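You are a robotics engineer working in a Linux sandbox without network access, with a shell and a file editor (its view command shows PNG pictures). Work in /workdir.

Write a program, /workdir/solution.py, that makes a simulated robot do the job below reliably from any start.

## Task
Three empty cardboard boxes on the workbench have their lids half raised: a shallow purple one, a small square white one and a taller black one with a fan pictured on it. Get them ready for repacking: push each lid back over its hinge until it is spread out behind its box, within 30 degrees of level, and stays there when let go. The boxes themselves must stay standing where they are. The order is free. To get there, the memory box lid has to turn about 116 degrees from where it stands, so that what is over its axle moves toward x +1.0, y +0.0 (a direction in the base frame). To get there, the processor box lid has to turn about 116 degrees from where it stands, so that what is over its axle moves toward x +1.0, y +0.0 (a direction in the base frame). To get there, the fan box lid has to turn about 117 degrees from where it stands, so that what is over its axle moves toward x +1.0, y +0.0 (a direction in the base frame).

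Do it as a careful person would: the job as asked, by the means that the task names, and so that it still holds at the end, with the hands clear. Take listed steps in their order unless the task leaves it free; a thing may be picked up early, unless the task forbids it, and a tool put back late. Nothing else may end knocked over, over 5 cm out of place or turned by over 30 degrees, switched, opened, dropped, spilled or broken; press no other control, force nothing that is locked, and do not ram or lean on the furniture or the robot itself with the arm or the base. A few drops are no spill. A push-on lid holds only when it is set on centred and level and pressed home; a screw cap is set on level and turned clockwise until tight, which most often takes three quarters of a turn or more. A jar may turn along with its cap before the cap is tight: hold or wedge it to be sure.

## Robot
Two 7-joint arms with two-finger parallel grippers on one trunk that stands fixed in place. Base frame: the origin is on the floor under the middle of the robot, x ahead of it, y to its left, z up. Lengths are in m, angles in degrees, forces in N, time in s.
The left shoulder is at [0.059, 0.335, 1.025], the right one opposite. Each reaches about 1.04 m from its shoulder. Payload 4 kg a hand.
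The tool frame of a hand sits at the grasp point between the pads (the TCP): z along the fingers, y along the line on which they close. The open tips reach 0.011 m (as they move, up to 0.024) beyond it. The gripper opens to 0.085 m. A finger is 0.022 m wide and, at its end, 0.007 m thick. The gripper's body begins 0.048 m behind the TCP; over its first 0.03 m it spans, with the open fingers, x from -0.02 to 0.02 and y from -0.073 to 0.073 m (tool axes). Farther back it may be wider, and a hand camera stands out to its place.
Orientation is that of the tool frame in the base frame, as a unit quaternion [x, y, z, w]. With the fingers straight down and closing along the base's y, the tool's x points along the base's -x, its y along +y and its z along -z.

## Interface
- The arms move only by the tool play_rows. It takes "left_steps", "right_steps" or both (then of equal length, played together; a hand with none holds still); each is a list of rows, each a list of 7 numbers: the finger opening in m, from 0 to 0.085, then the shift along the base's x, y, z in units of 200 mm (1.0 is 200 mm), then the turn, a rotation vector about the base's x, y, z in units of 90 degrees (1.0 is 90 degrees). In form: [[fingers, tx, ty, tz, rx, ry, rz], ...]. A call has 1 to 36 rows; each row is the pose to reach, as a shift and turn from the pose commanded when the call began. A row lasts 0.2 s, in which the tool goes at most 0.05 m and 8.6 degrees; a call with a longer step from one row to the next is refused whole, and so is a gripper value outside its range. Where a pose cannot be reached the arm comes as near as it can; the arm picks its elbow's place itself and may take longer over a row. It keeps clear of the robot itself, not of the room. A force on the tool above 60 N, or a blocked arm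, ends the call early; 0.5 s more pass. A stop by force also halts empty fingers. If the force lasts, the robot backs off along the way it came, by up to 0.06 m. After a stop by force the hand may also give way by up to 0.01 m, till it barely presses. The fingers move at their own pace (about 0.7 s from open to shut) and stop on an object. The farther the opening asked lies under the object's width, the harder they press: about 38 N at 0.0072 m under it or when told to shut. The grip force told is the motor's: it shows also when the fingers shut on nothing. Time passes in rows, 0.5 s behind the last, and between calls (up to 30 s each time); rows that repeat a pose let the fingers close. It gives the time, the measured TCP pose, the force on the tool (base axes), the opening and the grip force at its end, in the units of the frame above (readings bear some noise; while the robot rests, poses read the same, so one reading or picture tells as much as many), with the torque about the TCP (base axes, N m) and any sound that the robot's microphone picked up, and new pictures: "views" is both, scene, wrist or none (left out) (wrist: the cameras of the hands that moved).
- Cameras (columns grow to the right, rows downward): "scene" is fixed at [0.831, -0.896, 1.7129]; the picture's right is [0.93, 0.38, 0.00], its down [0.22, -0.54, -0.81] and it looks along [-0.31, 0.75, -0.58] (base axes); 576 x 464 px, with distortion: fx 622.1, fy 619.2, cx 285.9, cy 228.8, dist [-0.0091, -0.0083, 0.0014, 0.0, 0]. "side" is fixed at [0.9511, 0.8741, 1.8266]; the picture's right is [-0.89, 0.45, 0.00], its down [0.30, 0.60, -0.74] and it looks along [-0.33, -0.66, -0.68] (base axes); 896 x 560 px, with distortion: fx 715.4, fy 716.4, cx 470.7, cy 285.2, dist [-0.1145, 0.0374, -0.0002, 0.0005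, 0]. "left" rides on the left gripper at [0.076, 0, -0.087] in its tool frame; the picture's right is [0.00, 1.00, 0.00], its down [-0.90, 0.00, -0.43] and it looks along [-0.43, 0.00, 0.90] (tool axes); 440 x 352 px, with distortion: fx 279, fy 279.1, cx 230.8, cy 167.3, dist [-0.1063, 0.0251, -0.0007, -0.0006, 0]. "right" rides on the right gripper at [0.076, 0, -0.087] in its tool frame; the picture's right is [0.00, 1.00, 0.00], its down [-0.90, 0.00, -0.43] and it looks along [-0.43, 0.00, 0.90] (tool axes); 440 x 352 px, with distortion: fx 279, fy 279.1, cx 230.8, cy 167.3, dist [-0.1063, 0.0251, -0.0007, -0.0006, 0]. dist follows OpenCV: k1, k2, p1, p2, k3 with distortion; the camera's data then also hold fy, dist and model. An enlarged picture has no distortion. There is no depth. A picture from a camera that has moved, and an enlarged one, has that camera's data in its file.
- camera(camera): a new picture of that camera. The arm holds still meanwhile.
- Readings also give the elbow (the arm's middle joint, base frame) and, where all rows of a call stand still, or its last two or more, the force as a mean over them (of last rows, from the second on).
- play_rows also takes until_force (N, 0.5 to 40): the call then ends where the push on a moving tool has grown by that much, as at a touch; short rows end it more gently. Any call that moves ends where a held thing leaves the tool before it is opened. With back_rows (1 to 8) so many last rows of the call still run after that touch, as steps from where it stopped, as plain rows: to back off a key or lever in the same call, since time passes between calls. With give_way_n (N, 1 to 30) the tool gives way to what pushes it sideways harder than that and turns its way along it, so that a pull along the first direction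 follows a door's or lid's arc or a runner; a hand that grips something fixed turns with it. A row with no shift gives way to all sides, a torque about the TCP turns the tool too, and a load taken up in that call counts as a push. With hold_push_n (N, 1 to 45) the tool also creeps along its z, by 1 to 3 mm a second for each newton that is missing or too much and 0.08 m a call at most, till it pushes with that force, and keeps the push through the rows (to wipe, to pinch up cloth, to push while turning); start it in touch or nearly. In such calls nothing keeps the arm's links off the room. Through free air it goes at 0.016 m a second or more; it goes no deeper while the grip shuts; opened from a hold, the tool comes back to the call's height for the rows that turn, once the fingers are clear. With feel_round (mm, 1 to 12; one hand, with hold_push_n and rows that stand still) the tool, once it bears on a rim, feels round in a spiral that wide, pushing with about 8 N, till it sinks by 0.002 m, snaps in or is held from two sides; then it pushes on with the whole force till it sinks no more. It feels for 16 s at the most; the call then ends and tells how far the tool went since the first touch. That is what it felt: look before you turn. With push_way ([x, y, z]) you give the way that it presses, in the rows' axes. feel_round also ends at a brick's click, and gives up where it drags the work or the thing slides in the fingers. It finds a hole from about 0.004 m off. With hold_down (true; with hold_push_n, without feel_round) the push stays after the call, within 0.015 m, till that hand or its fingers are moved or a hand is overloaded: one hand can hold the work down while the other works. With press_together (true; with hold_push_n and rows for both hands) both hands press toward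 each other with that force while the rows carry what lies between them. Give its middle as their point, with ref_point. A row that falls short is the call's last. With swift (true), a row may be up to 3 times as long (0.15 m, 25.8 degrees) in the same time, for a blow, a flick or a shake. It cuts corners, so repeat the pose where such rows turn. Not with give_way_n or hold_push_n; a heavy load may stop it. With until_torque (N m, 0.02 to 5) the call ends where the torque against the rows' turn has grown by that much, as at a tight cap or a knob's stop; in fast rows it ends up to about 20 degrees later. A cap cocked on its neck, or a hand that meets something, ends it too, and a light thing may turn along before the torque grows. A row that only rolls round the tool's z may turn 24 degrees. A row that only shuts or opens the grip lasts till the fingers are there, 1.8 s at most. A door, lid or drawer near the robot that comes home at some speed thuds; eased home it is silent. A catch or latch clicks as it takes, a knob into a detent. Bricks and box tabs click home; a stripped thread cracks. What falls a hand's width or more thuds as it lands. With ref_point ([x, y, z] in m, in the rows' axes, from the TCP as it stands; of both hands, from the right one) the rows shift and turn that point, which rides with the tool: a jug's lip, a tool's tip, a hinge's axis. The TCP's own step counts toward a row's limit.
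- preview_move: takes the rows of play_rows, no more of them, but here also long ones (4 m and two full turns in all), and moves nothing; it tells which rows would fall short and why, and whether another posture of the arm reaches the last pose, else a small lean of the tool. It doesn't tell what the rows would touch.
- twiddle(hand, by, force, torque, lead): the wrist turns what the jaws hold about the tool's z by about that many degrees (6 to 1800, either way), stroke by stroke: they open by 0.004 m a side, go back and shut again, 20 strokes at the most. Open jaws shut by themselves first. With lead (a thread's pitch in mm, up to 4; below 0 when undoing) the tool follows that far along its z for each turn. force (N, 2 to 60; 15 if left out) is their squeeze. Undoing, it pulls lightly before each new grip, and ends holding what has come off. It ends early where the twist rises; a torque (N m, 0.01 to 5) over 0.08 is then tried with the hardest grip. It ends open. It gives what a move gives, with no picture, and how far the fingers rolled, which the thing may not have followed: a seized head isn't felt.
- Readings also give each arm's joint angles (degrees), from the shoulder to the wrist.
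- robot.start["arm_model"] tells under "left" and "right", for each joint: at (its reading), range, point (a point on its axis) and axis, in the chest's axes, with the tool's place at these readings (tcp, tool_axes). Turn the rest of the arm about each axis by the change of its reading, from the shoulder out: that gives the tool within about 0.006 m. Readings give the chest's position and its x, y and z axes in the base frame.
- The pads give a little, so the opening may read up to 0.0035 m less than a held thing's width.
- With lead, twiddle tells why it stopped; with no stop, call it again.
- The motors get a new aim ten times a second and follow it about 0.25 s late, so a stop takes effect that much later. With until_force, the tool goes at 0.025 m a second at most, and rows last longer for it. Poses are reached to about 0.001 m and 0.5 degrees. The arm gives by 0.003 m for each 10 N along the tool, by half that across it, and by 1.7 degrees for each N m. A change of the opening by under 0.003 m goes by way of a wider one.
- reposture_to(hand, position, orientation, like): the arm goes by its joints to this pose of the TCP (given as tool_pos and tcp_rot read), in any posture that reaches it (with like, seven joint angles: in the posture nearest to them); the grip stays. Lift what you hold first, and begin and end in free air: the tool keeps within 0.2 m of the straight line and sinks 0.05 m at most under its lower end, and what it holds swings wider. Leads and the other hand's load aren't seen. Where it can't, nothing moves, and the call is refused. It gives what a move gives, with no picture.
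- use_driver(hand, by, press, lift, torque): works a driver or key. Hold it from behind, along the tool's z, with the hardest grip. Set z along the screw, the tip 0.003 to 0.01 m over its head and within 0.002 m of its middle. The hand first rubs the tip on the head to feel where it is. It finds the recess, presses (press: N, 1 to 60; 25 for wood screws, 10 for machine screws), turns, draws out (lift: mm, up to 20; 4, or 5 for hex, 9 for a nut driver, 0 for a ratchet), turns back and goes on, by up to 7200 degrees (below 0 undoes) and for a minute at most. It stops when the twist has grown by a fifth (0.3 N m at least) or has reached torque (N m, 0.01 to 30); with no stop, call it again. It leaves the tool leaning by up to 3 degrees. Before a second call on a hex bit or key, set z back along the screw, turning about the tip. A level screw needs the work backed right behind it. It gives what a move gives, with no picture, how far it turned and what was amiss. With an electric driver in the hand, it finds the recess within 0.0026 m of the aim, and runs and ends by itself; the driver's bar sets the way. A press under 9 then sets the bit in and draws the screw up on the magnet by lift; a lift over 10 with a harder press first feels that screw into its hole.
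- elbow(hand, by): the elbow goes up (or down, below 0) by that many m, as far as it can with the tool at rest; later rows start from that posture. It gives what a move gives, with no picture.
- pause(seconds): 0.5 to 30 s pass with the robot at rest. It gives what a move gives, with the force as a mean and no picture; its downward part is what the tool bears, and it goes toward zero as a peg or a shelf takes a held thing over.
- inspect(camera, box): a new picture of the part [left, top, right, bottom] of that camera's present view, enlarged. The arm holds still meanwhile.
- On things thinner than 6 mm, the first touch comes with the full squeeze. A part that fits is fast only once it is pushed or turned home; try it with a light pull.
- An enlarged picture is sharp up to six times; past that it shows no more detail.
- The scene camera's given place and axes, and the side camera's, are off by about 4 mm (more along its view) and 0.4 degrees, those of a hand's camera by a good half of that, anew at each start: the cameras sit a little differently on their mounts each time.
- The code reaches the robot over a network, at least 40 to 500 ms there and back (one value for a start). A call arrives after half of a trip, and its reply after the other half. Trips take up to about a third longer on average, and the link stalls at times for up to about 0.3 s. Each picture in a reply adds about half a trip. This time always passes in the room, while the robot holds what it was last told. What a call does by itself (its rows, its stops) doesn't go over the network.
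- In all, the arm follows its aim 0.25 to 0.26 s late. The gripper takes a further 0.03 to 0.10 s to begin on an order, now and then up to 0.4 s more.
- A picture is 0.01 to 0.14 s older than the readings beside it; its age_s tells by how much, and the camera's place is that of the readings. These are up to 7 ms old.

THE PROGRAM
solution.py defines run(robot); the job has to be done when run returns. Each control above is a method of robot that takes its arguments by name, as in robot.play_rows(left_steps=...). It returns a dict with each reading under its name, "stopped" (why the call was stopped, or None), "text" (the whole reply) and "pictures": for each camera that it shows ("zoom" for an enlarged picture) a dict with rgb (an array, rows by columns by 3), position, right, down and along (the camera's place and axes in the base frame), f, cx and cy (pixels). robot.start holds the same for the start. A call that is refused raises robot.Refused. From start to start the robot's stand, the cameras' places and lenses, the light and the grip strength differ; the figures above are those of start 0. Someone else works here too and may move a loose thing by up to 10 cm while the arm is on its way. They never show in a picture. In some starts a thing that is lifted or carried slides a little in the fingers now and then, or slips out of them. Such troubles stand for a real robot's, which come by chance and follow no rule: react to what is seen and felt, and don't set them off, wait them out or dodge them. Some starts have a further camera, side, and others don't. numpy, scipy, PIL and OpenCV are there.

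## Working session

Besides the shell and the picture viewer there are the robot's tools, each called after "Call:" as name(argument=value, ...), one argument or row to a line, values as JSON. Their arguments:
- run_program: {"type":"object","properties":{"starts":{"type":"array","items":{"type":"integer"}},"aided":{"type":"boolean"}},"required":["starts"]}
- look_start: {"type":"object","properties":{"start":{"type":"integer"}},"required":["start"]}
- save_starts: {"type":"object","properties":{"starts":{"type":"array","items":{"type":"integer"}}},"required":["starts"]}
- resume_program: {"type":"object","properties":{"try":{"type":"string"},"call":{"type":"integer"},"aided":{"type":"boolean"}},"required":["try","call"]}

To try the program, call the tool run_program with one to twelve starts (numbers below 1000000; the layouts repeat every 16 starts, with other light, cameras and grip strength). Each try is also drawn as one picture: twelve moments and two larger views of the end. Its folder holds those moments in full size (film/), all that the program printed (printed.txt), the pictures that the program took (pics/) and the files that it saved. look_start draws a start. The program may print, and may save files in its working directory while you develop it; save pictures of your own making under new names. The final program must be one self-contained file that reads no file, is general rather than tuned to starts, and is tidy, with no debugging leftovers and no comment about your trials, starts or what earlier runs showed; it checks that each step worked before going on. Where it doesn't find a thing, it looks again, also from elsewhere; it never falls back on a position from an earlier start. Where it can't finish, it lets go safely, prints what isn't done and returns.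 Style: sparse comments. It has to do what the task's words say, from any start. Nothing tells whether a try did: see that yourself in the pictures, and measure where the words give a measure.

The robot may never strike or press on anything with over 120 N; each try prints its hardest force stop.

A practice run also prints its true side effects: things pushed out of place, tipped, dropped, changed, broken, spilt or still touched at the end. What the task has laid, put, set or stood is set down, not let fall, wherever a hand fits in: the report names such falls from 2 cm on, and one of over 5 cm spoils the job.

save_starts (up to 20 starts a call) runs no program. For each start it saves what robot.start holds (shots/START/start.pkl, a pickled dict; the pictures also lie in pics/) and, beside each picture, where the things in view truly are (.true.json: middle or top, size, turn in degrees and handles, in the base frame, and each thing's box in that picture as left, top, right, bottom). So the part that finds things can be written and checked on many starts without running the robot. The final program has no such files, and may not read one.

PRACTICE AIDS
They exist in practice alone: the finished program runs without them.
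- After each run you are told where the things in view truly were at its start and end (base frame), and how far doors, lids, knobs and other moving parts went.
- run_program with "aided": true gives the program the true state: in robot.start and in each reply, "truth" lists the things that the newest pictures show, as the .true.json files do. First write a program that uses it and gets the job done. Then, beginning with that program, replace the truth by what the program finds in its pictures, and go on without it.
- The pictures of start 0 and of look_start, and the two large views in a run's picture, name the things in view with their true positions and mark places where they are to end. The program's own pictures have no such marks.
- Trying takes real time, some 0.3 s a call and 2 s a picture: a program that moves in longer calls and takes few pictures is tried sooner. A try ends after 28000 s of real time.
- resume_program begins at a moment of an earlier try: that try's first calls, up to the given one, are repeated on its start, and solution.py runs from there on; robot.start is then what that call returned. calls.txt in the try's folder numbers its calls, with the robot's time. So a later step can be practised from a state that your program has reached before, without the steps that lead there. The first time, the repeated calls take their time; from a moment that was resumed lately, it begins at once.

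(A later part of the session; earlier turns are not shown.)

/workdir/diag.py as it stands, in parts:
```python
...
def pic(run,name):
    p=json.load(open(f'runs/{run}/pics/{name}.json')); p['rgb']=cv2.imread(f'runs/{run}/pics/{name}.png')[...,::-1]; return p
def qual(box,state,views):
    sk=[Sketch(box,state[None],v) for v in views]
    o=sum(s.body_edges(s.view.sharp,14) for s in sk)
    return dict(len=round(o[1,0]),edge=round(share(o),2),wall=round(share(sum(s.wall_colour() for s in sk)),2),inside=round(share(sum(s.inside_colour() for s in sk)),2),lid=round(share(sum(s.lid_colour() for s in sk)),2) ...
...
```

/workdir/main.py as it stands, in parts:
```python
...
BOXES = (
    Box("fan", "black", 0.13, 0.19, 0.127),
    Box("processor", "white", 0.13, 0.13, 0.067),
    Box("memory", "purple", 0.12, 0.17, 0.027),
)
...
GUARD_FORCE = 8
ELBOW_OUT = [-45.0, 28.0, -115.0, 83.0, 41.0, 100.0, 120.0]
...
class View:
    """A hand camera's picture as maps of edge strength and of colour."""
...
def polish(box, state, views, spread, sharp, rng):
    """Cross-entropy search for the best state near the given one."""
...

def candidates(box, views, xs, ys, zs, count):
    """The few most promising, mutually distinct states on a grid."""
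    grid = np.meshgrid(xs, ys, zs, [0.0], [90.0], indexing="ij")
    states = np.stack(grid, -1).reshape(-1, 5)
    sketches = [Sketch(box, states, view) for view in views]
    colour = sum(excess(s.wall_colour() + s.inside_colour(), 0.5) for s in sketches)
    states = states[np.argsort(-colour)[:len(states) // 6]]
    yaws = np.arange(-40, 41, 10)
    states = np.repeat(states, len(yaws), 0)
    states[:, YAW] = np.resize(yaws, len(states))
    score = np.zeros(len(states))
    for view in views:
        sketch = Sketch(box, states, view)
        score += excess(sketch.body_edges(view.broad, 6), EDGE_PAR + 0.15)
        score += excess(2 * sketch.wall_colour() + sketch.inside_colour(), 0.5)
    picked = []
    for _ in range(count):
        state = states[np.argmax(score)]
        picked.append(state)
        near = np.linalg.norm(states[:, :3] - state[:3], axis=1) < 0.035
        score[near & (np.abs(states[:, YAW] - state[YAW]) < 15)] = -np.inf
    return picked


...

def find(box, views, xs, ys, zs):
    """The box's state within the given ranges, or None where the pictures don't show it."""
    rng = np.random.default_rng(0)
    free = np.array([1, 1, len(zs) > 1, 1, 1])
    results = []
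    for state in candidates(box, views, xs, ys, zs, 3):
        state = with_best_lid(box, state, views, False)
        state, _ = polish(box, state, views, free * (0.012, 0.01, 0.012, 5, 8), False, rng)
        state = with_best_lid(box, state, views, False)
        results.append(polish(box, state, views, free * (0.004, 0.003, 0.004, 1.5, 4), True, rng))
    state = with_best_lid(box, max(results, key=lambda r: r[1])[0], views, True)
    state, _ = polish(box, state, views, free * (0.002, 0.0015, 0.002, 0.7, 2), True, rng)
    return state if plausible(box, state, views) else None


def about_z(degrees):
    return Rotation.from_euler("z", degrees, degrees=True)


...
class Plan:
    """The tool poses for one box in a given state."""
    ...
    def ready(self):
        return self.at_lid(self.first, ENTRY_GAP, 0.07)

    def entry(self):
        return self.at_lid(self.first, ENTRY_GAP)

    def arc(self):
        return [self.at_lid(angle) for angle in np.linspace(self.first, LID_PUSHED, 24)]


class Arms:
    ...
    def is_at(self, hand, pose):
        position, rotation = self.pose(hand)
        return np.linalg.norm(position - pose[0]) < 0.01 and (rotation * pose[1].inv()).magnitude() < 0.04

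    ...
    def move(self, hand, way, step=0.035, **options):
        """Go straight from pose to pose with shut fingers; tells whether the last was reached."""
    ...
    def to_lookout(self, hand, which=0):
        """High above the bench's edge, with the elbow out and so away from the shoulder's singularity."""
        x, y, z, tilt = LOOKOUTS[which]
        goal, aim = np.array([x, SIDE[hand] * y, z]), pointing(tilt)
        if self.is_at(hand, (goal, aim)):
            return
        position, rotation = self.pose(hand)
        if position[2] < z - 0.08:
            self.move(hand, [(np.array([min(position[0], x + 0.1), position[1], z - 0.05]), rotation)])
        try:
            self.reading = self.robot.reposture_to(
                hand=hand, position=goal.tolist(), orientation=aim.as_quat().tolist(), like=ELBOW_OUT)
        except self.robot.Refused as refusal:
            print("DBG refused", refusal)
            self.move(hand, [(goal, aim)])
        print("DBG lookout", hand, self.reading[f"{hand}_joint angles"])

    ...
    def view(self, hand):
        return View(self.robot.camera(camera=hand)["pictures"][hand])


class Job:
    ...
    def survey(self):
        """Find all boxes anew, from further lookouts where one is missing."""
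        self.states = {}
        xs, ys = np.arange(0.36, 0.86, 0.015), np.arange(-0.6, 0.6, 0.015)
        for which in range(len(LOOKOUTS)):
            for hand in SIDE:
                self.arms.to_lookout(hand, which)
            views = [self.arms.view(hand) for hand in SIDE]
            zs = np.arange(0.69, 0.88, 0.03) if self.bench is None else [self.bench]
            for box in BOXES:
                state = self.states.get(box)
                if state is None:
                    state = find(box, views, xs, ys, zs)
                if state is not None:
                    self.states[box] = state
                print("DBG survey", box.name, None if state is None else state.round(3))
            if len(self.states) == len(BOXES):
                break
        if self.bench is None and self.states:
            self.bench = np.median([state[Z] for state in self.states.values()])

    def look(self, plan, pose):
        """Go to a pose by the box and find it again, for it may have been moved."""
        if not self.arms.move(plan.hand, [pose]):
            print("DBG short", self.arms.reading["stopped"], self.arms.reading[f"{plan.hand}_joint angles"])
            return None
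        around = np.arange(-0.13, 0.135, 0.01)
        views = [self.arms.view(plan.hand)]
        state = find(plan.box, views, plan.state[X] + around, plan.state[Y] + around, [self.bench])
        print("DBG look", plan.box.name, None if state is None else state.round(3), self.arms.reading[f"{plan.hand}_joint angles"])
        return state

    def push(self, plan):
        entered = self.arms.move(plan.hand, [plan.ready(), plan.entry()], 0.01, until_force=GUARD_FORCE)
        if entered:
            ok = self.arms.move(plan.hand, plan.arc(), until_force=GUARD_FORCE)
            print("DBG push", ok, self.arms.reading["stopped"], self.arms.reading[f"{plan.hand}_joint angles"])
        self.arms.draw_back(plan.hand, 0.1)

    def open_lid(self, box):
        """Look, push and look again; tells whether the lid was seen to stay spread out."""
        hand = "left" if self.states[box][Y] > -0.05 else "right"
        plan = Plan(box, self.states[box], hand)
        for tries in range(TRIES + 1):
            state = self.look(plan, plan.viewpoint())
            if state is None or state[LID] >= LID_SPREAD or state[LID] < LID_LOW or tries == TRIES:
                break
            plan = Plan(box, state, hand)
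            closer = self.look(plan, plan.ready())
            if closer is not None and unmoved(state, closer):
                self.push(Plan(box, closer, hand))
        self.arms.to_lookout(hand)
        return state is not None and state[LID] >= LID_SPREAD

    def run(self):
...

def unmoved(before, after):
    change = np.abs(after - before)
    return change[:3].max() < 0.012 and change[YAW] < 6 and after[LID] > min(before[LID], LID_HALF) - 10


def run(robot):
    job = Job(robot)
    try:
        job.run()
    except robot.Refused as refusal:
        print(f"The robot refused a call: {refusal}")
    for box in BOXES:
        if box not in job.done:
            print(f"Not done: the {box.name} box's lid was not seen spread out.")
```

View /workdir/z.png

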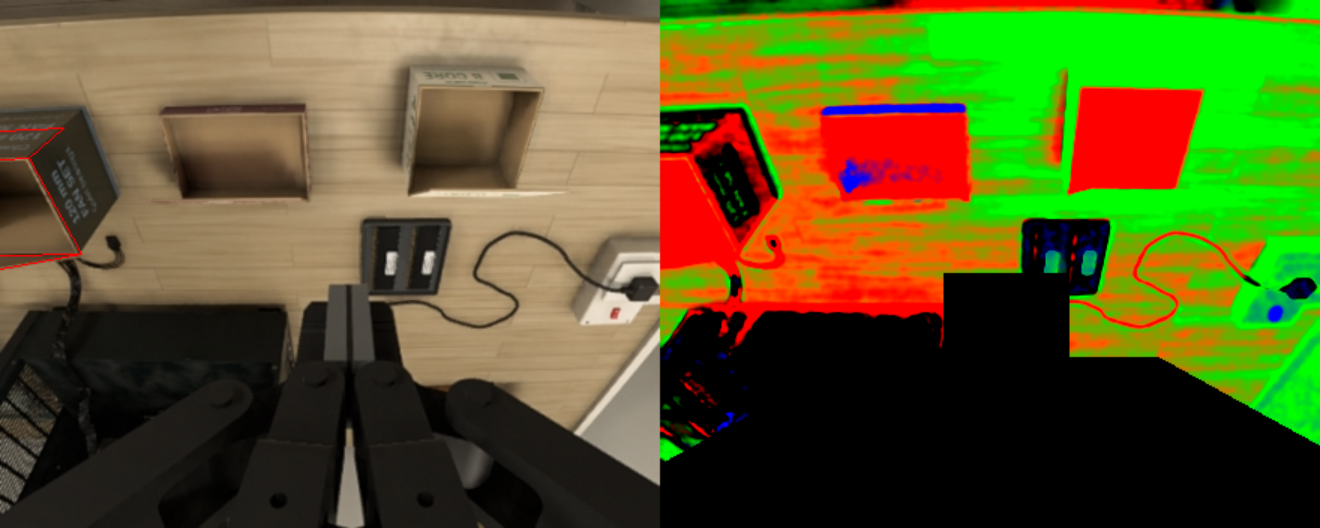

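View /workdir/runs/009_start108/film.png

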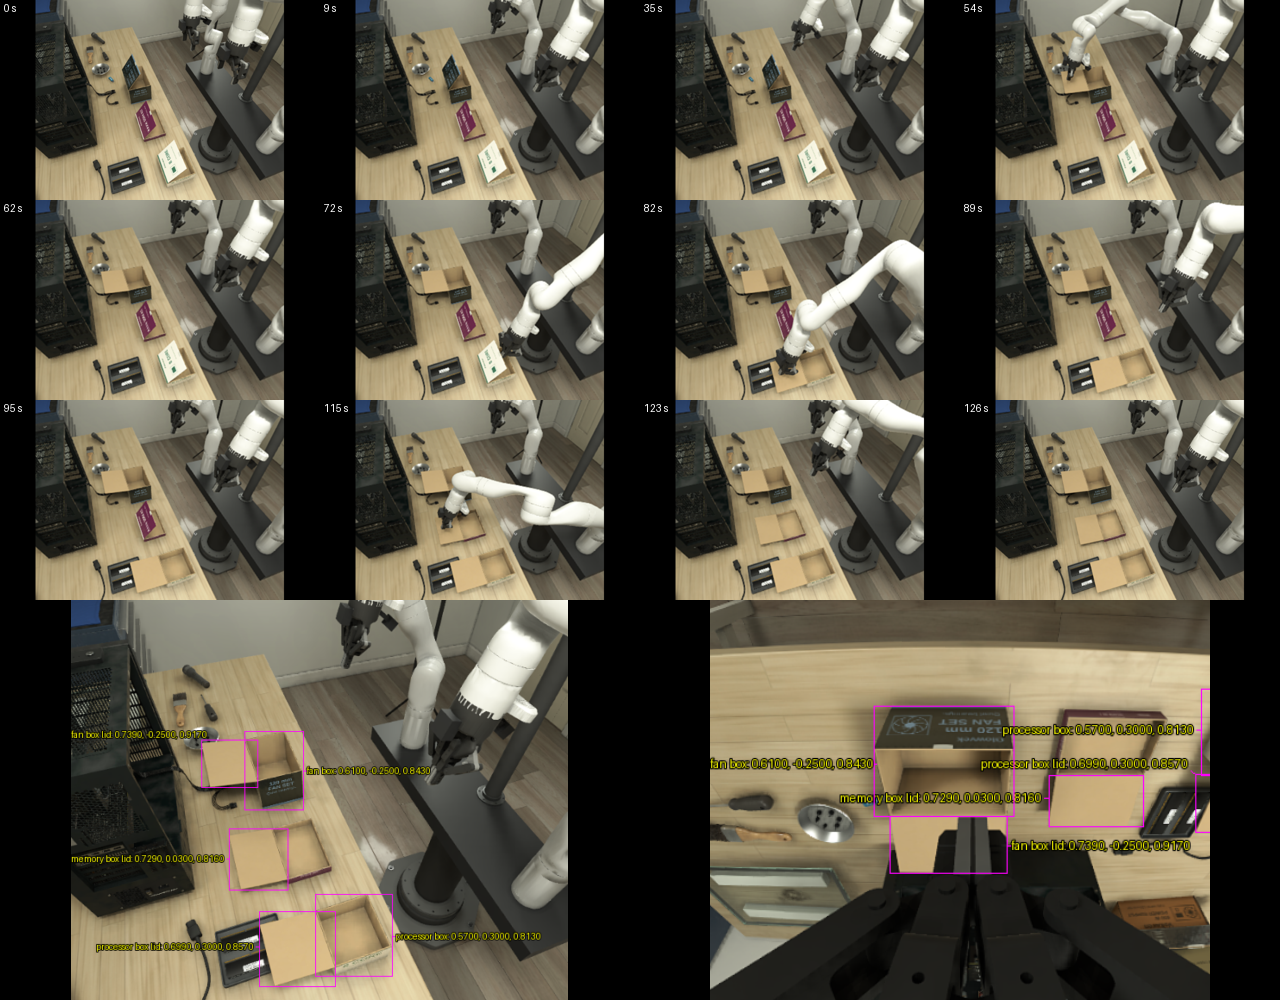

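```bash
cd /workdir && cp main.py main_v2.py && python3 - <<'EOF'
s=open('main.py').read()
def rep(a,b):
    global s
    assert s.count(a)==1,(a,s.count(a)); s=s.replace(a,b)
s=''.join(l for l in s.splitlines(True) if 'DBG' not in l)
rep("except self.robot.Refused as refusal:\n            self.move","except self.robot.Refused:\n            self.move")
rep('''        entered = self.arms.move(plan.hand, [plan.ready(), plan.entry()], 0.01, until_force=GUARD_FORCE)
        if entered:
            ok = self.arms.move(plan.hand, plan.arc(), until_force=GUARD_FORCE)
''','''        if self.arms.move(plan.hand, [plan.ready(), plan.entry()], 0.01, until_force=GUARD_FORCE):
            self.arms.move(plan.hand, plan.arc(), until_force=GUARD_FORCE)
''')
rep('''        views = [self.arms.view(plan.hand)]
        state = find(plan.box, views, plan.state[X] + around, plan.state[Y] + around, [self.bench])
        return state
''','''        views = [self.arms.view(plan.hand)]
        return find(plan.box, views, grid(plan.state[X] + around, plan.state[Y] + around, [self.bench]))
''')
rep('''def candidates(box, views, xs, ys, zs, count):
    """The few most promising, mutually distinct states on a grid."""
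    grid = np.meshgrid(xs, ys, zs, [0.0], [90.0], indexing="ij")
    states = np.stack(grid, -1).reshape(-1, 5)
''','''def grid(xs, ys, zs, taken=()):
    """States to start a search from, leaving out the places where other boxes stand."""
    states = np.stack(np.meshgrid(xs, ys, zs, [0.0], [90.0], indexing="ij"), -1).reshape(-1, 5)
    for other in taken:
        states = states[np.linalg.norm(states[:, :2] - other[:2], axis=1) > 0.11]
    return states


def candidates(box, views, states, count):
    """The few most promising, mutually distinct states."""
''')
rep('''def find(box, views, xs, ys, zs):
    """The box's state within the given ranges, or None where the pictures don't show it."""''','''def find(box, views, places):
    """The box's state near one of the given places, or None where the pictures don't show it."""''')
rep("len(zs) > 1","np.ptp(places[:, Z]) > 0")
rep("candidates(box, views, xs, ys, zs, 3)","candidates(box, views, places, 3)")
un=s[s.index("def unmoved("):s.index("def run(robot):")]
s=s.replace(un,'')
rep("def about_z(",un+"def about_z(")
rep('''                state = self.states.get(box)
                if state is None:
                    state = find(box, views, xs, ys, zs)
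                if state is not None:
                    self.states[box] = state
''','''                if box not in self.states:
                    state = find(box, views, grid(xs, ys, zs, self.states.values()))
                    if state is not None:
                        self.states[box] = state
''')
rep('''        if self.is_at(hand, (goal, aim)):
            return
''','''        if self.is_at(hand, (goal, aim)) and self.reading[f"{hand}_joint angles"][1] > ELBOW_OUT[1] / 2:
            return
''')
rep('''        plan = Plan(box, self.states[box], hand)
''','''        plan = Plan(box, self.states[box], hand)
        self.arms.to_lookout(hand)
''')
open('main.py','w').write(s)
EOF
sed -n '255,330p;385,520p' main.py; python3 -m pyflakes main.py 2>&1 | head; cp main.py solution.py
```

```text
def grid(xs, ys, zs, taken=()):
    """States to start a search from, leaving out the places where other boxes stand."""
    states = np.stack(np.meshgrid(xs, ys, zs, [0.0], [90.0], indexing="ij"), -1).reshape(-1, 5)
    for other in taken:
        states = states[np.linalg.norm(states[:, :2] - other[:2], axis=1) > 0.11]
    return states


def candidates(box, views, states, count):
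    """The few most promising, mutually distinct states."""
    sketches = [Sketch(box, states, view) for view in views]
    colour = sum(excess(s.wall_colour() + s.inside_colour(), 0.5) for s in sketches)
    states = states[np.argsort(-colour)[:len(states) // 6]]
    yaws = np.arange(-40, 41, 10)
    states = np.repeat(states, len(yaws), 0)
    states[:, YAW] = np.resize(yaws, len(states))
    score = np.zeros(len(states))
    for view in views:
        sketch = Sketch(box, states, view)
        score += excess(sketch.body_edges(view.broad, 6), EDGE_PAR + 0.15)
        score += excess(2 * sketch.wall_colour() + sketch.inside_colour(), 0.5)
    picked = []
    for _ in range(count):
        state = states[np.argmax(score)]
        picked.append(state)
        near = np.linalg.norm(states[:, :3] - state[:3], axis=1) < 0.035
        score[near & (np.abs(states[:, YAW] - state[YAW]) < 15)] = -np.inf
    return picked


def plausible(box, state, views):
    sketches = [Sketch(box, state[None], view) for view in views]
    outline = sum(s.body_edges(s.view.sharp, 14) for s in sketches)
    wall = share(sum(s.wall_colour() for s in sketches))
    if outline[1, 0] < 280 or wall < 0.3:
        return False
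    if state[LID] < LID_LOW:
        return share(outline) > 0.52 and share(sum(s.lid_colour() for s in sketches)) > 0.3
    return share(outline) > 0.48 and share(sum(s.inside_colour() for s in sketches)) > 0.55


def find(box, views, places):
    """The box's state near one of the given places, or None where the pictures don't show it."""
    rng = np.random.default_rng(0)
    free = np.array([1, 1, np.ptp(places[:, Z]) > 0, 1, 1])
    results = []
    for state in candidates(box, views, places, 3):
        state = with_best_lid(box, state, views, False)
        state, _ = polish(box, state, views, free * (0.012, 0.01, 0.012, 5, 8), False, rng)
        state = with_best_lid(box, state, views, False)
        results.append(polish(box, state, views, free * (0.004, 0.003, 0.004, 1.5, 4), True, rng))
    state = with_best_lid(box, max(results, key=lambda r: r[1])[0], views, True)
    state, _ = polish(box, state, views, free * (0.002, 0.0015, 0.002, 0.7, 2), True, rng)
    return state if plausible(box, state, views) else None


def unmoved(before, after):
    change = np.abs(after - before)
    return change[:3].max() < 0.012 and change[YAW] < 6 and after[LID] > min(before[LID], LID_HALF) - 10


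def about_z(degrees):
    return Rotation.from_euler("z", degrees, degrees=True)


def pointing(tilt, heading=0.0):
    """The tool leaning from straight down toward a heading."""
    return about_z(heading) * Rotation.from_euler("y", 180 - tilt, degrees=True)


class Plan:
    """The tool poses for one box in a given state."""

    def __init__(self, box, state, hand):
            turn = (aim * rotation.inv()).as_rotvec()
            count = 1 + int(max(np.linalg.norm(goal - position) / step, np.degrees(np.linalg.norm(turn)) / 6))
            for part in np.arange(1, count + 1) / count:
                poses.append((position + part * (goal - position), Rotation.from_rotvec(part * turn) * rotation))
        for first in range(1, len(poses), 36):
            batch = poses[first:first + 36]
            self.reading = self.robot.play_rows(**self.rows(hand, batch), **options)
            if self.reading["stopped"] or not self.is_at(hand, batch[-1]):
                return False
        return True

    def draw_back(self, hand, by):
        position, rotation = self.pose(hand)
        return self.move(hand, [(position - rotation.apply([0, 0, by]), rotation)], 0.02)

    def to_lookout(self, hand, which=0):
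        """High above the bench's edge, with the elbow out and so away from the shoulder's singularity."""
        x, y, z, tilt = LOOKOUTS[which]
        goal, aim = np.array([x, SIDE[hand] * y, z]), pointing(tilt)
        if self.is_at(hand, (goal, aim)) and self.reading[f"{hand}_joint angles"][1] > ELBOW_OUT[1] / 2:
            return
        position, rotation = self.pose(hand)
        if position[2] < z - 0.08:
            self.move(hand, [(np.array([min(position[0], x + 0.1), position[1], z - 0.05]), rotation)])
        try:
            self.reading = self.robot.reposture_to(
                hand=hand, position=goal.tolist(), orientation=aim.as_quat().tolist(), like=ELBOW_OUT)
        except self.robot.Refused:
            self.move(hand, [(goal, aim)])

    def shut_fingers(self):
        still = [[0.0] * 7] * 2
        self.reading = self.robot.play_rows(left_steps=still, right_steps=still)

    def view(self, hand):
        return View(self.robot.camera(camera=hand)["pictures"][hand])


class Job:
    def __init__(self, robot):
        self.arms = Arms(robot)
        self.bench = None
        self.states = {}
        self.done = set()

    def survey(self):
        """Find all boxes anew, from further lookouts where one is missing."""
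        self.states = {}
        xs, ys = np.arange(0.36, 0.86, 0.015), np.arange(-0.6, 0.6, 0.015)
        for which in range(len(LOOKOUTS)):
            for hand in SIDE:
                self.arms.to_lookout(hand, which)
            views = [self.arms.view(hand) for hand in SIDE]
            zs = np.arange(0.69, 0.88, 0.03) if self.bench is None else [self.bench]
            for box in BOXES:
                if box not in self.states:
                    state = find(box, views, grid(xs, ys, zs, self.states.values()))
                    if state is not None:
                        self.states[box] = state
            if len(self.states) == len(BOXES):
                break
        if self.bench is None and self.states:
            self.bench = np.median([state[Z] for state in self.states.values()])

    def look(self, plan, pose):
        """Go to a pose by the box and find it again, for it may have been moved."""
        if not self.arms.move(plan.hand, [pose]):
            return None
        around = np.arange(-0.13, 0.135, 0.01)
        views = [self.arms.view(plan.hand)]
        return find(plan.box, views, grid(plan.state[X] + around, plan.state[Y] + around, [self.bench]))

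    def push(self, plan):
        if self.arms.move(plan.hand, [plan.ready(), plan.entry()], 0.01, until_force=GUARD_FORCE):
            self.arms.move(plan.hand, plan.arc(), until_force=GUARD_FORCE)
        self.arms.draw_back(plan.hand, 0.1)

    def open_lid(self, box):
        """Look, push and look again; tells whether the lid was seen to stay spread out."""
        hand = "left" if self.states[box][Y] > -0.05 else "right"
        plan = Plan(box, self.states[box], hand)
        self.arms.to_lookout(hand)
        for tries in range(TRIES + 1):
            state = self.look(plan, plan.viewpoint())
            if state is None or state[LID] >= LID_SPREAD or state[LID] < LID_LOW or tries == TRIES:
                break
            plan = Plan(box, state, hand)
            closer = self.look(plan, plan.ready())
            if closer is not None and unmoved(state, closer):
                self.push(Plan(box, closer, hand))
        self.arms.to_lookout(hand)
        return state is not None and state[LID] >= LID_SPREAD

    def run(self):
        self.arms.shut_fingers()
        self.survey()
        for _ in range(ROUNDS):
            for box in BOXES:
                if box not in self.done and box in self.states and self.open_lid(box):
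                    self.done.add(box)
            self.survey()
            self.done -= {box for box, state in self.states.items() if state[LID] < LID_SPREAD}
            if len(self.done) == len(BOXES):
                return


def run(robot):
    job = Job(robot)
    try:
        job.run()
    except robot.Refused as refusal:
        print(f"The robot refused a call: {refusal}")
    for box in BOXES:
        if box not in job.done:
            print(f"Not done: the {box.name} box's lid was not seen spread out.")
python3.13: No module named pyflakes
```

Call:
run_program(
  starts=[2000,3137,41250,57315,130004,262149,350006,480007,613208,777785,850010,999995],
)

```text
start 2000: the program ran to its end; ended at 119 s after 39 calls; force stops 0; side effects: none; picture: runs/010_start2000/film.png
truly, at the start (base frame, m): memory box lid middle [0.586, 0.08, 0.857], turned to 54.2 degrees (shut 0.0, open 170.0); processor box lid middle [0.548, 0.35, 0.9], turned to 53.9 degrees (shut 0.0, open 170.0); fan box lid middle [0.587, -0.2, 0.96], turned to 53.0 degrees (shut 0.0, open 170.0); fan box middle [0.56, -0.2, 0.843], turned -90.0 degrees; processor box middle [0.52, 0.35, 0.813], turned -90.0 degrees; memory box middle [0.56, 0.08, 0.793], turned -90.0 degrees
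truly, at the end (base frame, m): memory box lid middle [0.679, 0.08, 0.816], turned to 170.0 degrees (shut 0.0, open 170.0); processor box lid middle [0.649, 0.35, 0.857], turned to 170.0 degrees (shut 0.0, open 170.0); fan box lid middle [0.689, -0.2, 0.917], turned to 170.0 degrees (shut 0.0, open 170.0); fan box middle [0.56, -0.2, 0.843], turned -90.0 degrees; processor box middle [0.52, 0.35, 0.813], turned -90.0 degrees
truly, parts that move: memory box lid turns from 0 (shut) to 170 (open) degrees: 54.2 at the start, 54.2 to 170 on the way, 170 at the end; processor box lid turns from 0 (shut) to 170 (open) degrees: 53.9 at the start, 53.9 to 170 on the way, 170 at the end; fan box lid turns from 0 (shut) to 170 (open) degrees: 53 at the start, 53 to 170 on the way, 170 at the end; spare plug latch turns from 0 (shut) to 14 (open) degrees: -0 at the start, -0 to -0 on the way, -0 at the end; six-pin plug latch turns from 0 (shut) to 14 (open) degrees: -0 at the start, -0 to -0 on the way, -0 at the end; power supply switch turns from -12 (shut) to 12 (open) degrees: -12 at the start, -12 to -12 on the way, -12 at the end

start 3137: the program ran to its end; ended at 113 s after 39 calls; force stops 0; side effects: none; picture: runs/010_start3137/film.png
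truly, at the start (base frame, m): memory box lid middle [0.636, 0.03, 0.857], turned to 54.2 degrees (shut 0.0, open 170.0); processor box lid middle [0.598, 0.3, 0.9], turned to 53.9 degrees (shut 0.0, open 170.0); fan box lid middle [0.637, -0.25, 0.96], turned to 53.0 degrees (shut 0.0, open 170.0); fan box middle [0.61, -0.25, 0.843], turned -90.0 degrees; processor box middle [0.57, 0.3, 0.813], turned -90.0 degrees; memory box middle [0.61, 0.03, 0.793], turned -90.0 degrees
truly, at the end (base frame, m): memory box lid middle [0.729, 0.03, 0.816], turned to 170.0 degrees (shut 0.0, open 170.0); processor box lid middle [0.699, 0.3, 0.857], turned to 170.0 degrees (shut 0.0, open 170.0); fan box lid middle [0.739, -0.25, 0.917], turned to 170.0 degrees (shut 0.0, open 170.0); fan box middle [0.61, -0.25, 0.843], turned -90.0 degrees; processor box middle [0.57, 0.3, 0.813], turned -90.0 degrees
truly, parts that move: memory box lid turns from 0 (shut) to 170 (open) degrees: 54.2 at the start, 54.2 to 170 on the way, 170 at the end; processor box lid turns from 0 (shut) to 170 (open) degrees: 53.9 at the start, 53.9 to 170 on the way, 170 at the end; fan box lid turns from 0 (shut) to 170 (open) degrees: 53 at the start, 53 to 170 on the way, 170 at the end; spare plug latch turns from 0 (shut) to 14 (open) degrees: -0 at the start, -0 to -0 on the way, -0 at the end; six-pin plug latch turns from 0 (shut) to 14 (open) degrees: -0 at the start, -0 to -0 on the way, -0 at the end; power supply switch turns from -12 (shut) to 12 (open) degrees: -12 at the start, -12 to -12 on the way, -12 at the end

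start 41250: the program ran to its end; ended at 114 s after 39 calls; force stops 0; side effects: none; picture: runs/010_start41250/film.png
truly, at the start (base frame, m): memory box lid middle [0.586, 0.03, 0.857], turned to 54.2 degrees (shut 0.0, open 170.0); processor box lid middle [0.548, 0.3, 0.9], turned to 53.9 degrees (shut 0.0, open 170.0); fan box lid middle [0.587, -0.25, 0.96], turned to 53.0 degrees (shut 0.0, open 170.0); processor box middle [0.52, 0.3, 0.813], turned -90.0 degrees; memory box middle [0.56, 0.03, 0.793], turned -90.0 degrees
truly, at the end (base frame, m): memory box lid middle [0.679, 0.03, 0.816], turned to 170.0 degrees (shut 0.0, open 170.0); processor box lid middle [0.649, 0.3, 0.857], turned to 170.0 degrees (shut 0.0, open 170.0); fan box lid middle [0.689, -0.25, 0.917], turned to 170.0 degrees (shut 0.0, open 170.0); fan box middle [0.56, -0.25, 0.843], turned -90.0 degrees; processor box middle [0.52, 0.3, 0.813], turned -90.0 degrees
truly, parts that move: memory box lid turns from 0 (shut) to 170 (open) degrees: 54.2 at the start, 54.2 to 170 on the way, 170 at the end; processor box lid turns from 0 (shut) to 170 (open) degrees: 53.9 at the start, 53.9 to 170 on the way, 170 at the end; fan box lid turns from 0 (shut) to 170 (open) degrees: 53 at the start, 53 to 170 on the way, 170 at the end; spare plug latch turns from 0 (shut) to 14 (open) degrees: -0 at the start, -0 to -0 on the way, -0 at the end; six-pin plug latch turns from 0 (shut) to 14 (open) degrees: -0 at the start, -0 to -0 on the way, -0 at the end; power supply switch turns from -12 (shut) to 12 (open) degrees: -12 at the start, -12 to -12 on the way, -12 at the end

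start 57315: the program ran to its end; ended at 113 s after 39 calls; force stops 0; side effects: none; picture: runs/010_start57315/film.png
truly, at the start (base frame, m): memory box lid middle [0.586, 0.08, 0.857], turned to 54.2 degrees (shut 0.0, open 170.0); processor box lid middle [0.548, 0.35, 0.9], turned to 53.9 degrees (shut 0.0, open 170.0); fan box lid middle [0.587, -0.2, 0.96], turned to 53.0 degrees (shut 0.0, open 170.0); fan box middle [0.56, -0.2, 0.843], turned -90.0 degrees; memory box middle [0.56, 0.08, 0.793], turned -90.0 degrees
truly, at the end (base frame, m): memory box lid middle [0.679, 0.08, 0.816], turned to 170.0 degrees (shut 0.0, open 170.0); processor box lid middle [0.649, 0.35, 0.857], turned to 170.0 degrees (shut 0.0, open 170.0); fan box lid middle [0.689, -0.2, 0.917], turned to 170.0 degrees (shut 0.0, open 170.0); fan box middle [0.56, -0.2, 0.843], turned -90.0 degrees; processor box middle [0.52, 0.35, 0.813], turned -90.0 degrees
truly, parts that move: memory box lid turns from 0 (shut) to 170 (open) degrees: 54.2 at the start, 54.2 to 170 on the way, 170 at the end; processor box lid turns from 0 (shut) to 170 (open) degrees: 53.9 at the start, 53.9 to 170 on the way, 170 at the end; fan box lid turns from 0 (shut) to 170 (open) degrees: 53 at the start, 53 to 170 on the way, 170 at the end; spare plug latch turns from 0 (shut) to 14 (open) degrees: -0 at the start, -0 to -0 on the way, -0 at the end; six-pin plug latch turns from 0 (shut) to 14 (open) degrees: -0 at the start, -0 to -0 on the way, -0 at the end; power supply switch turns from -12 (shut) to 12 (open) degrees: -12 at the start, -12 to -12 on the way, -12 at the end

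start 130004: the program ran to its end; ended at 123 s after 39 calls; force stops 0; side effects: none; picture: runs/010_start130004/film.png
truly, at the start (base frame, m): memory box lid middle [0.636, 0.03, 0.857], turned to 54.2 degrees (shut 0.0, open 170.0); processor box lid middle [0.598, 0.3, 0.9], turned to 53.9 degrees (shut 0.0, open 170.0); fan box lid middle [0.637, -0.25, 0.96], turned to 53.0 degrees (shut 0.0, open 170.0); fan box middle [0.61, -0.25, 0.843], turned -90.0 degrees; processor box middle [0.57, 0.3, 0.813], turned -90.0 degrees; memory box middle [0.61, 0.03, 0.793], turned -90.0 degrees
truly, at the end (base frame, m): memory box lid middle [0.729, 0.03, 0.816], turned to 170.0 degrees (shut 0.0, open 170.0); processor box lid middle [0.699, 0.3, 0.857], turned to 170.0 degrees (shut 0.0, open 170.0); fan box lid middle [0.739, -0.25, 0.917], turned to 170.0 degrees (shut 0.0, open 170.0); fan box middle [0.61, -0.25, 0.843], turned -90.0 degrees; processor box middle [0.57, 0.3, 0.813], turned -90.0 degrees
truly, parts that move: memory box lid turns from 0 (shut) to 170 (open) degrees: 54.2 at the start, 54.2 to 170 on the way, 170 at the end; processor box lid turns from 0 (shut) to 170 (open) degrees: 53.9 at the start, 53.9 to 170 on the way, 170 at the end; fan box lid turns from 0 (shut) to 170 (open) degrees: 53 at the start, 53 to 170 on the way, 170 at the end; spare plug latch turns from 0 (shut) to 14 (open) degrees: -0 at the start, -0 to -0 on the way, -0 at the end; six-pin plug latch turns from 0 (shut) to 14 (open) degrees: -0 at the start, -0 to -0 on the way, -0 at the end

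start 262149: the program ran to its end; ended at 121 s after 40 calls; force stops 0; side effects: none; picture: runs/010_start262149/film.png
truly, at the start (base frame, m): memory box lid middle [0.586, 0.03, 0.857], turned to 54.2 degrees (shut 0.0, open 170.0); processor box lid middle [0.548, 0.3, 0.9], turned to 53.9 degrees (shut 0.0, open 170.0); fan box lid middle [0.587, -0.25, 0.96], turned to 53.0 degrees (shut 0.0, open 170.0); processor box middle [0.52, 0.3, 0.813], turned -90.0 degrees; memory box middle [0.56, 0.03, 0.793], turned -90.0 degrees
truly, at the end (base frame, m): memory box lid middle [0.679, 0.03, 0.816], turned to 170.0 degrees (shut 0.0, open 170.0); processor box lid middle [0.649, 0.3, 0.857], turned to 170.0 degrees (shut 0.0, open 170.0); fan box lid middle [0.689, -0.25, 0.917], turned to 170.0 degrees (shut 0.0, open 170.0); fan box middle [0.56, -0.25, 0.843], turned -90.0 degrees; processor box middle [0.52, 0.3, 0.813], turned -90.0 degrees
truly, parts that move: memory box lid turns from 0 (shut) to 170 (open) degrees: 54.2 at the start, 54.2 to 170 on the way, 170 at the end; processor box lid turns from 0 (shut) to 170 (open) degrees: 53.9 at the start, 53.9 to 170 on the way, 170 at the end; fan box lid turns from 0 (shut) to 170 (open) degrees: 53 at the start, 53 to 170 on the way, 170 at the end; spare plug latch turns from 0 (shut) to 14 (open) degrees: -0 at the start, -0 to -0 on the way, -0 at the end; six-pin plug latch turns from 0 (shut) to 14 (open) degrees: -0 at the start, -0 to -0 on the way, -0 at the end; power supply switch turns from -12 (shut) to 12 (open) degrees: -12 at the start, -12 to -12 on the way, -12 at the end

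start 350006: the program ran to its end; ended at 109 s after 39 calls; force stops 0; side effects: none; picture: runs/010_start350006/film.png
truly, at the start (base frame, m): memory box lid middle [0.586, 0.08, 0.857], turned to 54.2 degrees (shut 0.0, open 170.0); processor box lid middle [0.548, 0.35, 0.9], turned to 53.9 degrees (shut 0.0, open 170.0); fan box lid middle [0.587, -0.2, 0.96], turned to 53.0 degrees (shut 0.0, open 170.0); fan box middle [0.56, -0.2, 0.843], turned -90.0 degrees
truly, at the end (base frame, m): memory box lid middle [0.679, 0.08, 0.816], turned to 170.0 degrees (shut 0.0, open 170.0); processor box lid middle [0.649, 0.35, 0.857], turned to 170.0 degrees (shut 0.0, open 170.0); fan box lid middle [0.689, -0.2, 0.917], turned to 170.0 degrees (shut 0.0, open 170.0); fan box middle [0.56, -0.2, 0.843], turned -90.0 degrees; processor box middle [0.52, 0.35, 0.813], turned -90.0 degrees
truly, parts that move: memory box lid turns from 0 (shut) to 170 (open) degrees: 54.2 at the start, 54.2 to 170 on the way, 170 at the end; processor box lid turns from 0 (shut) to 170 (open) degrees: 53.9 at the start, 53.9 to 170 on the way, 170 at the end; fan box lid turns from 0 (shut) to 170 (open) degrees: 53 at the start, 53 to 170 on the way, 170 at the end; spare plug latch turns from 0 (shut) to 14 (open) degrees: -0 at the start, -0 to -0 on the way, -0 at the end; power supply switch turns from -12 (shut) to 12 (open) degrees: -12 at the start, -12 to -12 on the way, -12 at the end

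start 480007: the program ran to its end; ended at 112 s after 39 calls; force stops 0; side effects: none; picture: runs/010_start480007/film.png
truly, at the start (base frame, m): memory box lid middle [0.636, 0.03, 0.857], turned to 54.2 degrees (shut 0.0, open 170.0); processor box lid middle [0.598, 0.3, 0.9], turned to 53.9 degrees (shut 0.0, open 170.0); fan box lid middle [0.637, -0.25, 0.96], turned to 53.0 degrees (shut 0.0, open 170.0)
truly, at the end (base frame, m): memory box lid middle [0.729, 0.03, 0.816], turned to 170.0 degrees (shut 0.0, open 170.0); processor box lid middle [0.699, 0.3, 0.857], turned to 170.0 degrees (shut 0.0, open 170.0); fan box lid middle [0.739, -0.25, 0.917], turned to 170.0 degrees (shut 0.0, open 170.0); fan box middle [0.61, -0.25, 0.843], turned -90.0 degrees; processor box middle [0.57, 0.3, 0.813], turned -90.0 degrees
truly, parts that move: memory box lid turns from 0 (shut) to 170 (open) degrees: 54.2 at the start, 54.2 to 170 on the way, 170 at the end; processor box lid turns from 0 (shut) to 170 (open) degrees: 53.9 at the start, 53.9 to 170 on the way, 170 at the end; fan box lid turns from 0 (shut) to 170 (open) degrees: 53 at the start, 53 to 170 on the way, 170 at the end; spare plug latch turns from 0 (shut) to 14 (open) degrees: -0 at the start, -0 to -0 on the way, -0 at the end; six-pin plug latch turns from 0 (shut) to 14 (open) degrees: -0 at the start, -0 to -0 on the way, -0 at the end; power supply switch turns from -12 (shut) to 12 (open) degrees: -12 at the start, -12 to -12 on the way, -12 at the end

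start 613208: the program ran to its end; ended at 116 s after 39 calls; force stops 0; side effects: none; picture: runs/010_start613208/film.png
truly, at the start (base frame, m): memory box lid middle [0.586, 0.03, 0.857], turned to 54.2 degrees (shut 0.0, open 170.0); processor box lid middle [0.548, 0.3, 0.9], turned to 53.9 degrees (shut 0.0, open 170.0); fan box lid middle [0.587, -0.25, 0.96], turned to 53.0 degrees (shut 0.0, open 170.0); fan box middle [0.56, -0.25, 0.843], turned -90.0 degrees; memory box middle [0.56, 0.03, 0.793], turned -90.0 degrees; spare plug latch middle [0.71, -0.196, 0.792], turned to -0.0 degrees (shut 0.0, open 14.0); processor box middle [0.52, 0.3, 0.813], turned -90.0 degrees
truly, at the end (base frame, m): memory box lid middle [0.679, 0.03, 0.816], turned to 170.0 degrees (shut 0.0, open 170.0); processor box lid middle [0.65, 0.3, 0.857], turned to 170.0 degrees (shut 0.0, open 170.0); fan box lid middle [0.689, -0.25, 0.917], turned to 170.0 degrees (shut 0.0, open 170.0); fan box middle [0.56, -0.25, 0.843], turned -90.0 degrees; processor box middle [0.52, 0.3, 0.813], turned -90.0 degrees
truly, parts that move: memory box lid turns from 0 (shut) to 170 (open) degrees: 54.2 at the start, 54.2 to 170 on the way, 170 at the end; processor box lid turns from 0 (shut) to 170 (open) degrees: 53.9 at the start, 53.9 to 170 on the way, 170 at the end; fan box lid turns from 0 (shut) to 170 (open) degrees: 53 at the start, 53 to 170 on the way, 170 at the end; spare plug latch turns from 0 (shut) to 14 (open) degrees: -0 at the start, -0 to -0 on the way, -0 at the end; six-pin plug latch turns from 0 (shut) to 14 (open) degrees: -0 at the start, -0 to -0 on the way, -0 at the end; power supply switch turns from -12 (shut) to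 12 (open) degrees: -12 at the start, -12 to -12 on the way, -12 at the end

start 777785: the program ran to its end; ended at 113 s after 39 calls; force stops 0; side effects: none; picture: runs/010_start777785/film.png
truly, at the start (base frame, m): memory box lid middle [0.586, 0.08, 0.857], turned to 54.2 degrees (shut 0.0, open 170.0); processor box lid middle [0.548, 0.35, 0.9], turned to 53.9 degrees (shut 0.0, open 170.0); fan box lid middle [0.587, -0.2, 0.96], turned to 53.0 degrees (shut 0.0, open 170.0); fan box middle [0.56, -0.2, 0.843], turned -90.0 degrees; memory box middle [0.56, 0.08, 0.793], turned -90.0 degrees; spare plug latch middle [0.71, -0.146, 0.792], turned to -0.0 degrees (shut 0.0, open 14.0); spare eight-pin plug middle [0.708, -0.146, 0.785], turned -90.0 degrees
truly, at the end (base frame, m): memory box lid middle [0.679, 0.08, 0.816], turned to 170.0 degrees (shut 0.0, open 170.0); processor box lid middle [0.649, 0.35, 0.857], turned to 170.0 degrees (shut 0.0, open 170.0); fan box lid middle [0.689, -0.2, 0.917], turned to 170.0 degrees (shut 0.0, open 170.0); fan box middle [0.56, -0.2, 0.843], turned -90.0 degrees; processor box middle [0.52, 0.35, 0.813], turned -90.0 degrees
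truly, parts that move: memory box lid turns from 0 (shut) to 170 (open) degrees: 54.2 at the start, 54.2 to 170 on the way, 170 at the end; processor box lid turns from 0 (shut) to 170 (open) degrees: 53.9 at the start, 53.9 to 170 on the way, 170 at the end; fan box lid turns from 0 (shut) to 170 (open) degrees: 53 at the start, 53 to 170 on the way, 170 at the end; spare plug latch turns from 0 (shut) to 14 (open) degrees: -0 at the start, -0 to -0 on the way, -0 at the end; six-pin plug latch turns from 0 (shut) to 14 (open) degrees: -0 at the start, -0 to -0 on the way, -0 at the end; power supply switch turns from -12 (shut) to 12 (open) degrees: -12 at the start, -12 to -12 on the way, -12 at the end

start 850010: the program ran to its end; ended at 128 s after 40 calls; force stops 0; side effects: none; picture: runs/010_start850010/film.png
truly, at the start (base frame, m): memory box lid middle [0.636, 0.03, 0.857], turned to 54.2 degrees (shut 0.0, open 170.0); processor box lid middle [0.598, 0.3, 0.9], turned to 53.9 degrees (shut 0.0, open 170.0); fan box lid middle [0.637, -0.25, 0.96], turned to 53.0 degrees (shut 0.0, open 170.0)
truly, at the end (base frame, m): memory box lid middle [0.729, 0.03, 0.816], turned to 170.0 degrees (shut 0.0, open 170.0); processor box lid middle [0.699, 0.3, 0.857], turned to 170.0 degrees (shut 0.0, open 170.0); fan box lid middle [0.739, -0.25, 0.917], turned to 170.0 degrees (shut 0.0, open 170.0); fan box middle [0.61, -0.25, 0.843], turned -90.0 degrees; processor box middle [0.57, 0.3, 0.813], turned -90.0 degrees
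truly, parts that move: memory box lid turns from 0 (shut) to 170 (open) degrees: 54.2 at the start, 54.2 to 170 on the way, 170 at the end; processor box lid turns from 0 (shut) to 170 (open) degrees: 53.9 at the start, 53.9 to 170 on the way, 170 at the end; fan box lid turns from 0 (shut) to 170 (open) degrees: 53 at the start, 53 to 170 on the way, 170 at the end; spare plug latch turns from 0 (shut) to 14 (open) degrees: -0 at the start, -0 to -0 on the way, -0 at the end; six-pin plug latch turns from 0 (shut) to 14 (open) degrees: -0 at the start, -0 to -0 on the way, -0 at the end; power supply switch turns from -12 (shut) to 12 (open) degrees: -12 at the start, -12 to -12 on the way, -12 at the end

start 999995: the program ran to its end; ended at 126 s after 39 calls; force stops 0; side effects: none; picture: runs/010_start999995/film.png
truly, at the start (base frame, m): memory box lid middle [0.586, 0.03, 0.857], turned to 54.2 degrees (shut 0.0, open 170.0); processor box lid middle [0.548, 0.3, 0.9], turned to 53.9 degrees (shut 0.0, open 170.0); fan box lid middle [0.587, -0.25, 0.96], turned to 53.0 degrees (shut 0.0, open 170.0); fan box middle [0.56, -0.25, 0.843], turned -90.0 degrees; memory box middle [0.56, 0.03, 0.793], turned -90.0 degrees; spare plug latch middle [0.71, -0.196, 0.792], turned to -0.0 degrees (shut 0.0, open 14.0)
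truly, at the end (base frame, m): memory box lid middle [0.679, 0.03, 0.816], turned to 170.0 degrees (shut 0.0, open 170.0); processor box lid middle [0.649, 0.3, 0.857], turned to 170.0 degrees (shut 0.0, open 170.0); fan box lid middle [0.689, -0.25, 0.917], turned to 170.0 degrees (shut 0.0, open 170.0); fan box middle [0.56, -0.25, 0.843], turned -90.0 degrees; processor box middle [0.52, 0.3, 0.813], turned -90.0 degrees
truly, parts that move: memory box lid turns from 0 (shut) to 170 (open) degrees: 54.2 at the start, 54.2 to 170 on the way, 170 at the end; processor box lid turns from 0 (shut) to 170 (open) degrees: 53.9 at the start, 53.9 to 170 on the way, 170 at the end; fan box lid turns from 0 (shut) to 170 (open) degrees: 53 at the start, 53 to 170 on the way, 170 at the end; spare plug latch turns from 0 (shut) to 14 (open) degrees: -0 at the start, -0 to -0 on the way, -0 at the end; power supply switch turns from -12 (shut) to 12 (open) degrees: -12 at the start, -12 to -12 on the way, -12 at the end
```

```bash
cd /workdir && for r in 262149 850010 2000; do echo $r: $(cut -d' ' -f4 runs/010_start$r/calls.txt | sed 's/play_rows/p/;s/reposture_to/R/;s/camera/c/' | tr -d '\n'); done; cat runs/010_*/printed.txt | wc -c
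cat > margin.py <<'EOF'
import os; os.environ['OMP_NUM_THREADS']='1'
from diag import *
from multiprocessing import Pool
np.set_printoptions(precision=2,suppress=True,linewidth=200)
L=[[(.56,-.2),(.52,.35),(.56,.08)],[(.61,-.25),(.57,.3),(.61,.03)],[(.56,-.25),(.52,.3),(.56,.03)]]
def job(d):
    run=d.split('/')[-1]; lay=L[int(run.split('start')[1])%16%3]
    N=sorted(f.split('/')[-1][:-4] for f in glob.glob(d+'/pics/*.png') if '/000_' not in f)
    out=[]; rng=np.random.default_rng(0)
    jobs=[('survey',N[:2],i,54) for i in range(3)]+[('end',N[-2:],i,170) for i in range(3)]
    for i in range(3):
        for k,(tag,lid) in enumerate((('view',54),('ready',54),('after',170))): jobs.append((tag,[N[-11+3*i+k]],i,lid))
    V={n:View(pic(run,n)) for n in N}
    for tag,names,i,lid in jobs:
        views=[V[n] for n in names]; b=BOXES[i]
        s,sc=polish(b,np.array([*lay[i],.78,0,lid]),views,np.array((.004,.003,.003,1,3)),True,rng)
        out.append((b.name,tag,run,np.r_[list(qual(b,s,views).values()),sc]))
    return out
if __name__=='__main__':
    G={}
    for n,tag,run,q in sum(Pool(2).map(job,sorted(glob.glob('runs/009_*')+glob.glob('runs/01[0-9]_*'))),[]): G.setdefault((n,tag),[]).append(q)
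    for k,v in sorted(G.items()): print(k,len(v),'min len/edge/wall/inside/lid/score',np.min(v,0))
EOF
time python3 margin.py
```

```text
262149: pRRccpcpcppppcpRpcpcppppcpRpcpcppppcpRcc
850010: pRRccpcpcppppcpRpcpcppppcpRpcpcppppcpRcc
2000: pRRccpcpcppppcRpcpcppppcpRpcpcppppcpRcc
0
('fan', 'after') 20 min len/edge/wall/inside/lid/score [573.     0.31   0.17   0.5    0.79 -56.48]
('fan', 'end') 20 min len/edge/wall/inside/lid/score [ 680.      0.25    0.08    0.36    0.88 -130.29]
('fan', 'ready') 20 min len/edge/wall/inside/lid/score [535.     0.31   0.43   0.65   0.71  21.34]
('fan', 'survey') 20 min len/edge/wall/inside/lid/score [677.     0.29   0.86   0.82   0.84  41.77]
('fan', 'view') 20 min len/edge/wall/inside/lid/score [561.     0.31   0.17   0.51   0.67 -26.78]
('memory', 'after') 20 min len/edge/wall/inside/lid/score [529.     0.3    0.63   0.67   0.62  16.44]
('memory', 'end') 20 min len/edge/wall/inside/lid/score [774.     0.33   0.63   0.78   0.84  47.93]
('memory', 'ready') 20 min len/edge/wall/inside/lid/score [492.     0.13   0.     0.46   0.77 -53.47]
('memory', 'survey') 20 min len/edge/wall/inside/lid/score [780.     0.32   0.69   0.75   0.08  39.91]
('memory', 'view') 20 min len/edge/wall/inside/lid/score [535.     0.42   0.67   0.68   0.67  74.  ]
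('processor', 'after') 20 min len/edge/wall/inside/lid/score [598.     0.22   0.95   0.36   0.73 -72.5 ]
('processor', 'end') 20 min len/edge/wall/inside/lid/score [432.     0.21   0.96   0.33   0.69 -73.11]
('processor', 'ready') 20 min len/edge/wall/inside/lid/score [ 649.      0.15    0.97    0.5     0.55 -101.05]
('processor', 'survey') 20 min len/edge/wall/inside/lid/score [433.     0.21   0.93   0.33   0.   -38.8 ]
('processor', 'view') 20 min len/edge/wall/inside/lid/score [572.     0.22   0.97   0.34   0.52 -52.02]
real	1m17.714s
user	2m11.576s
sys	0m2.426s
```

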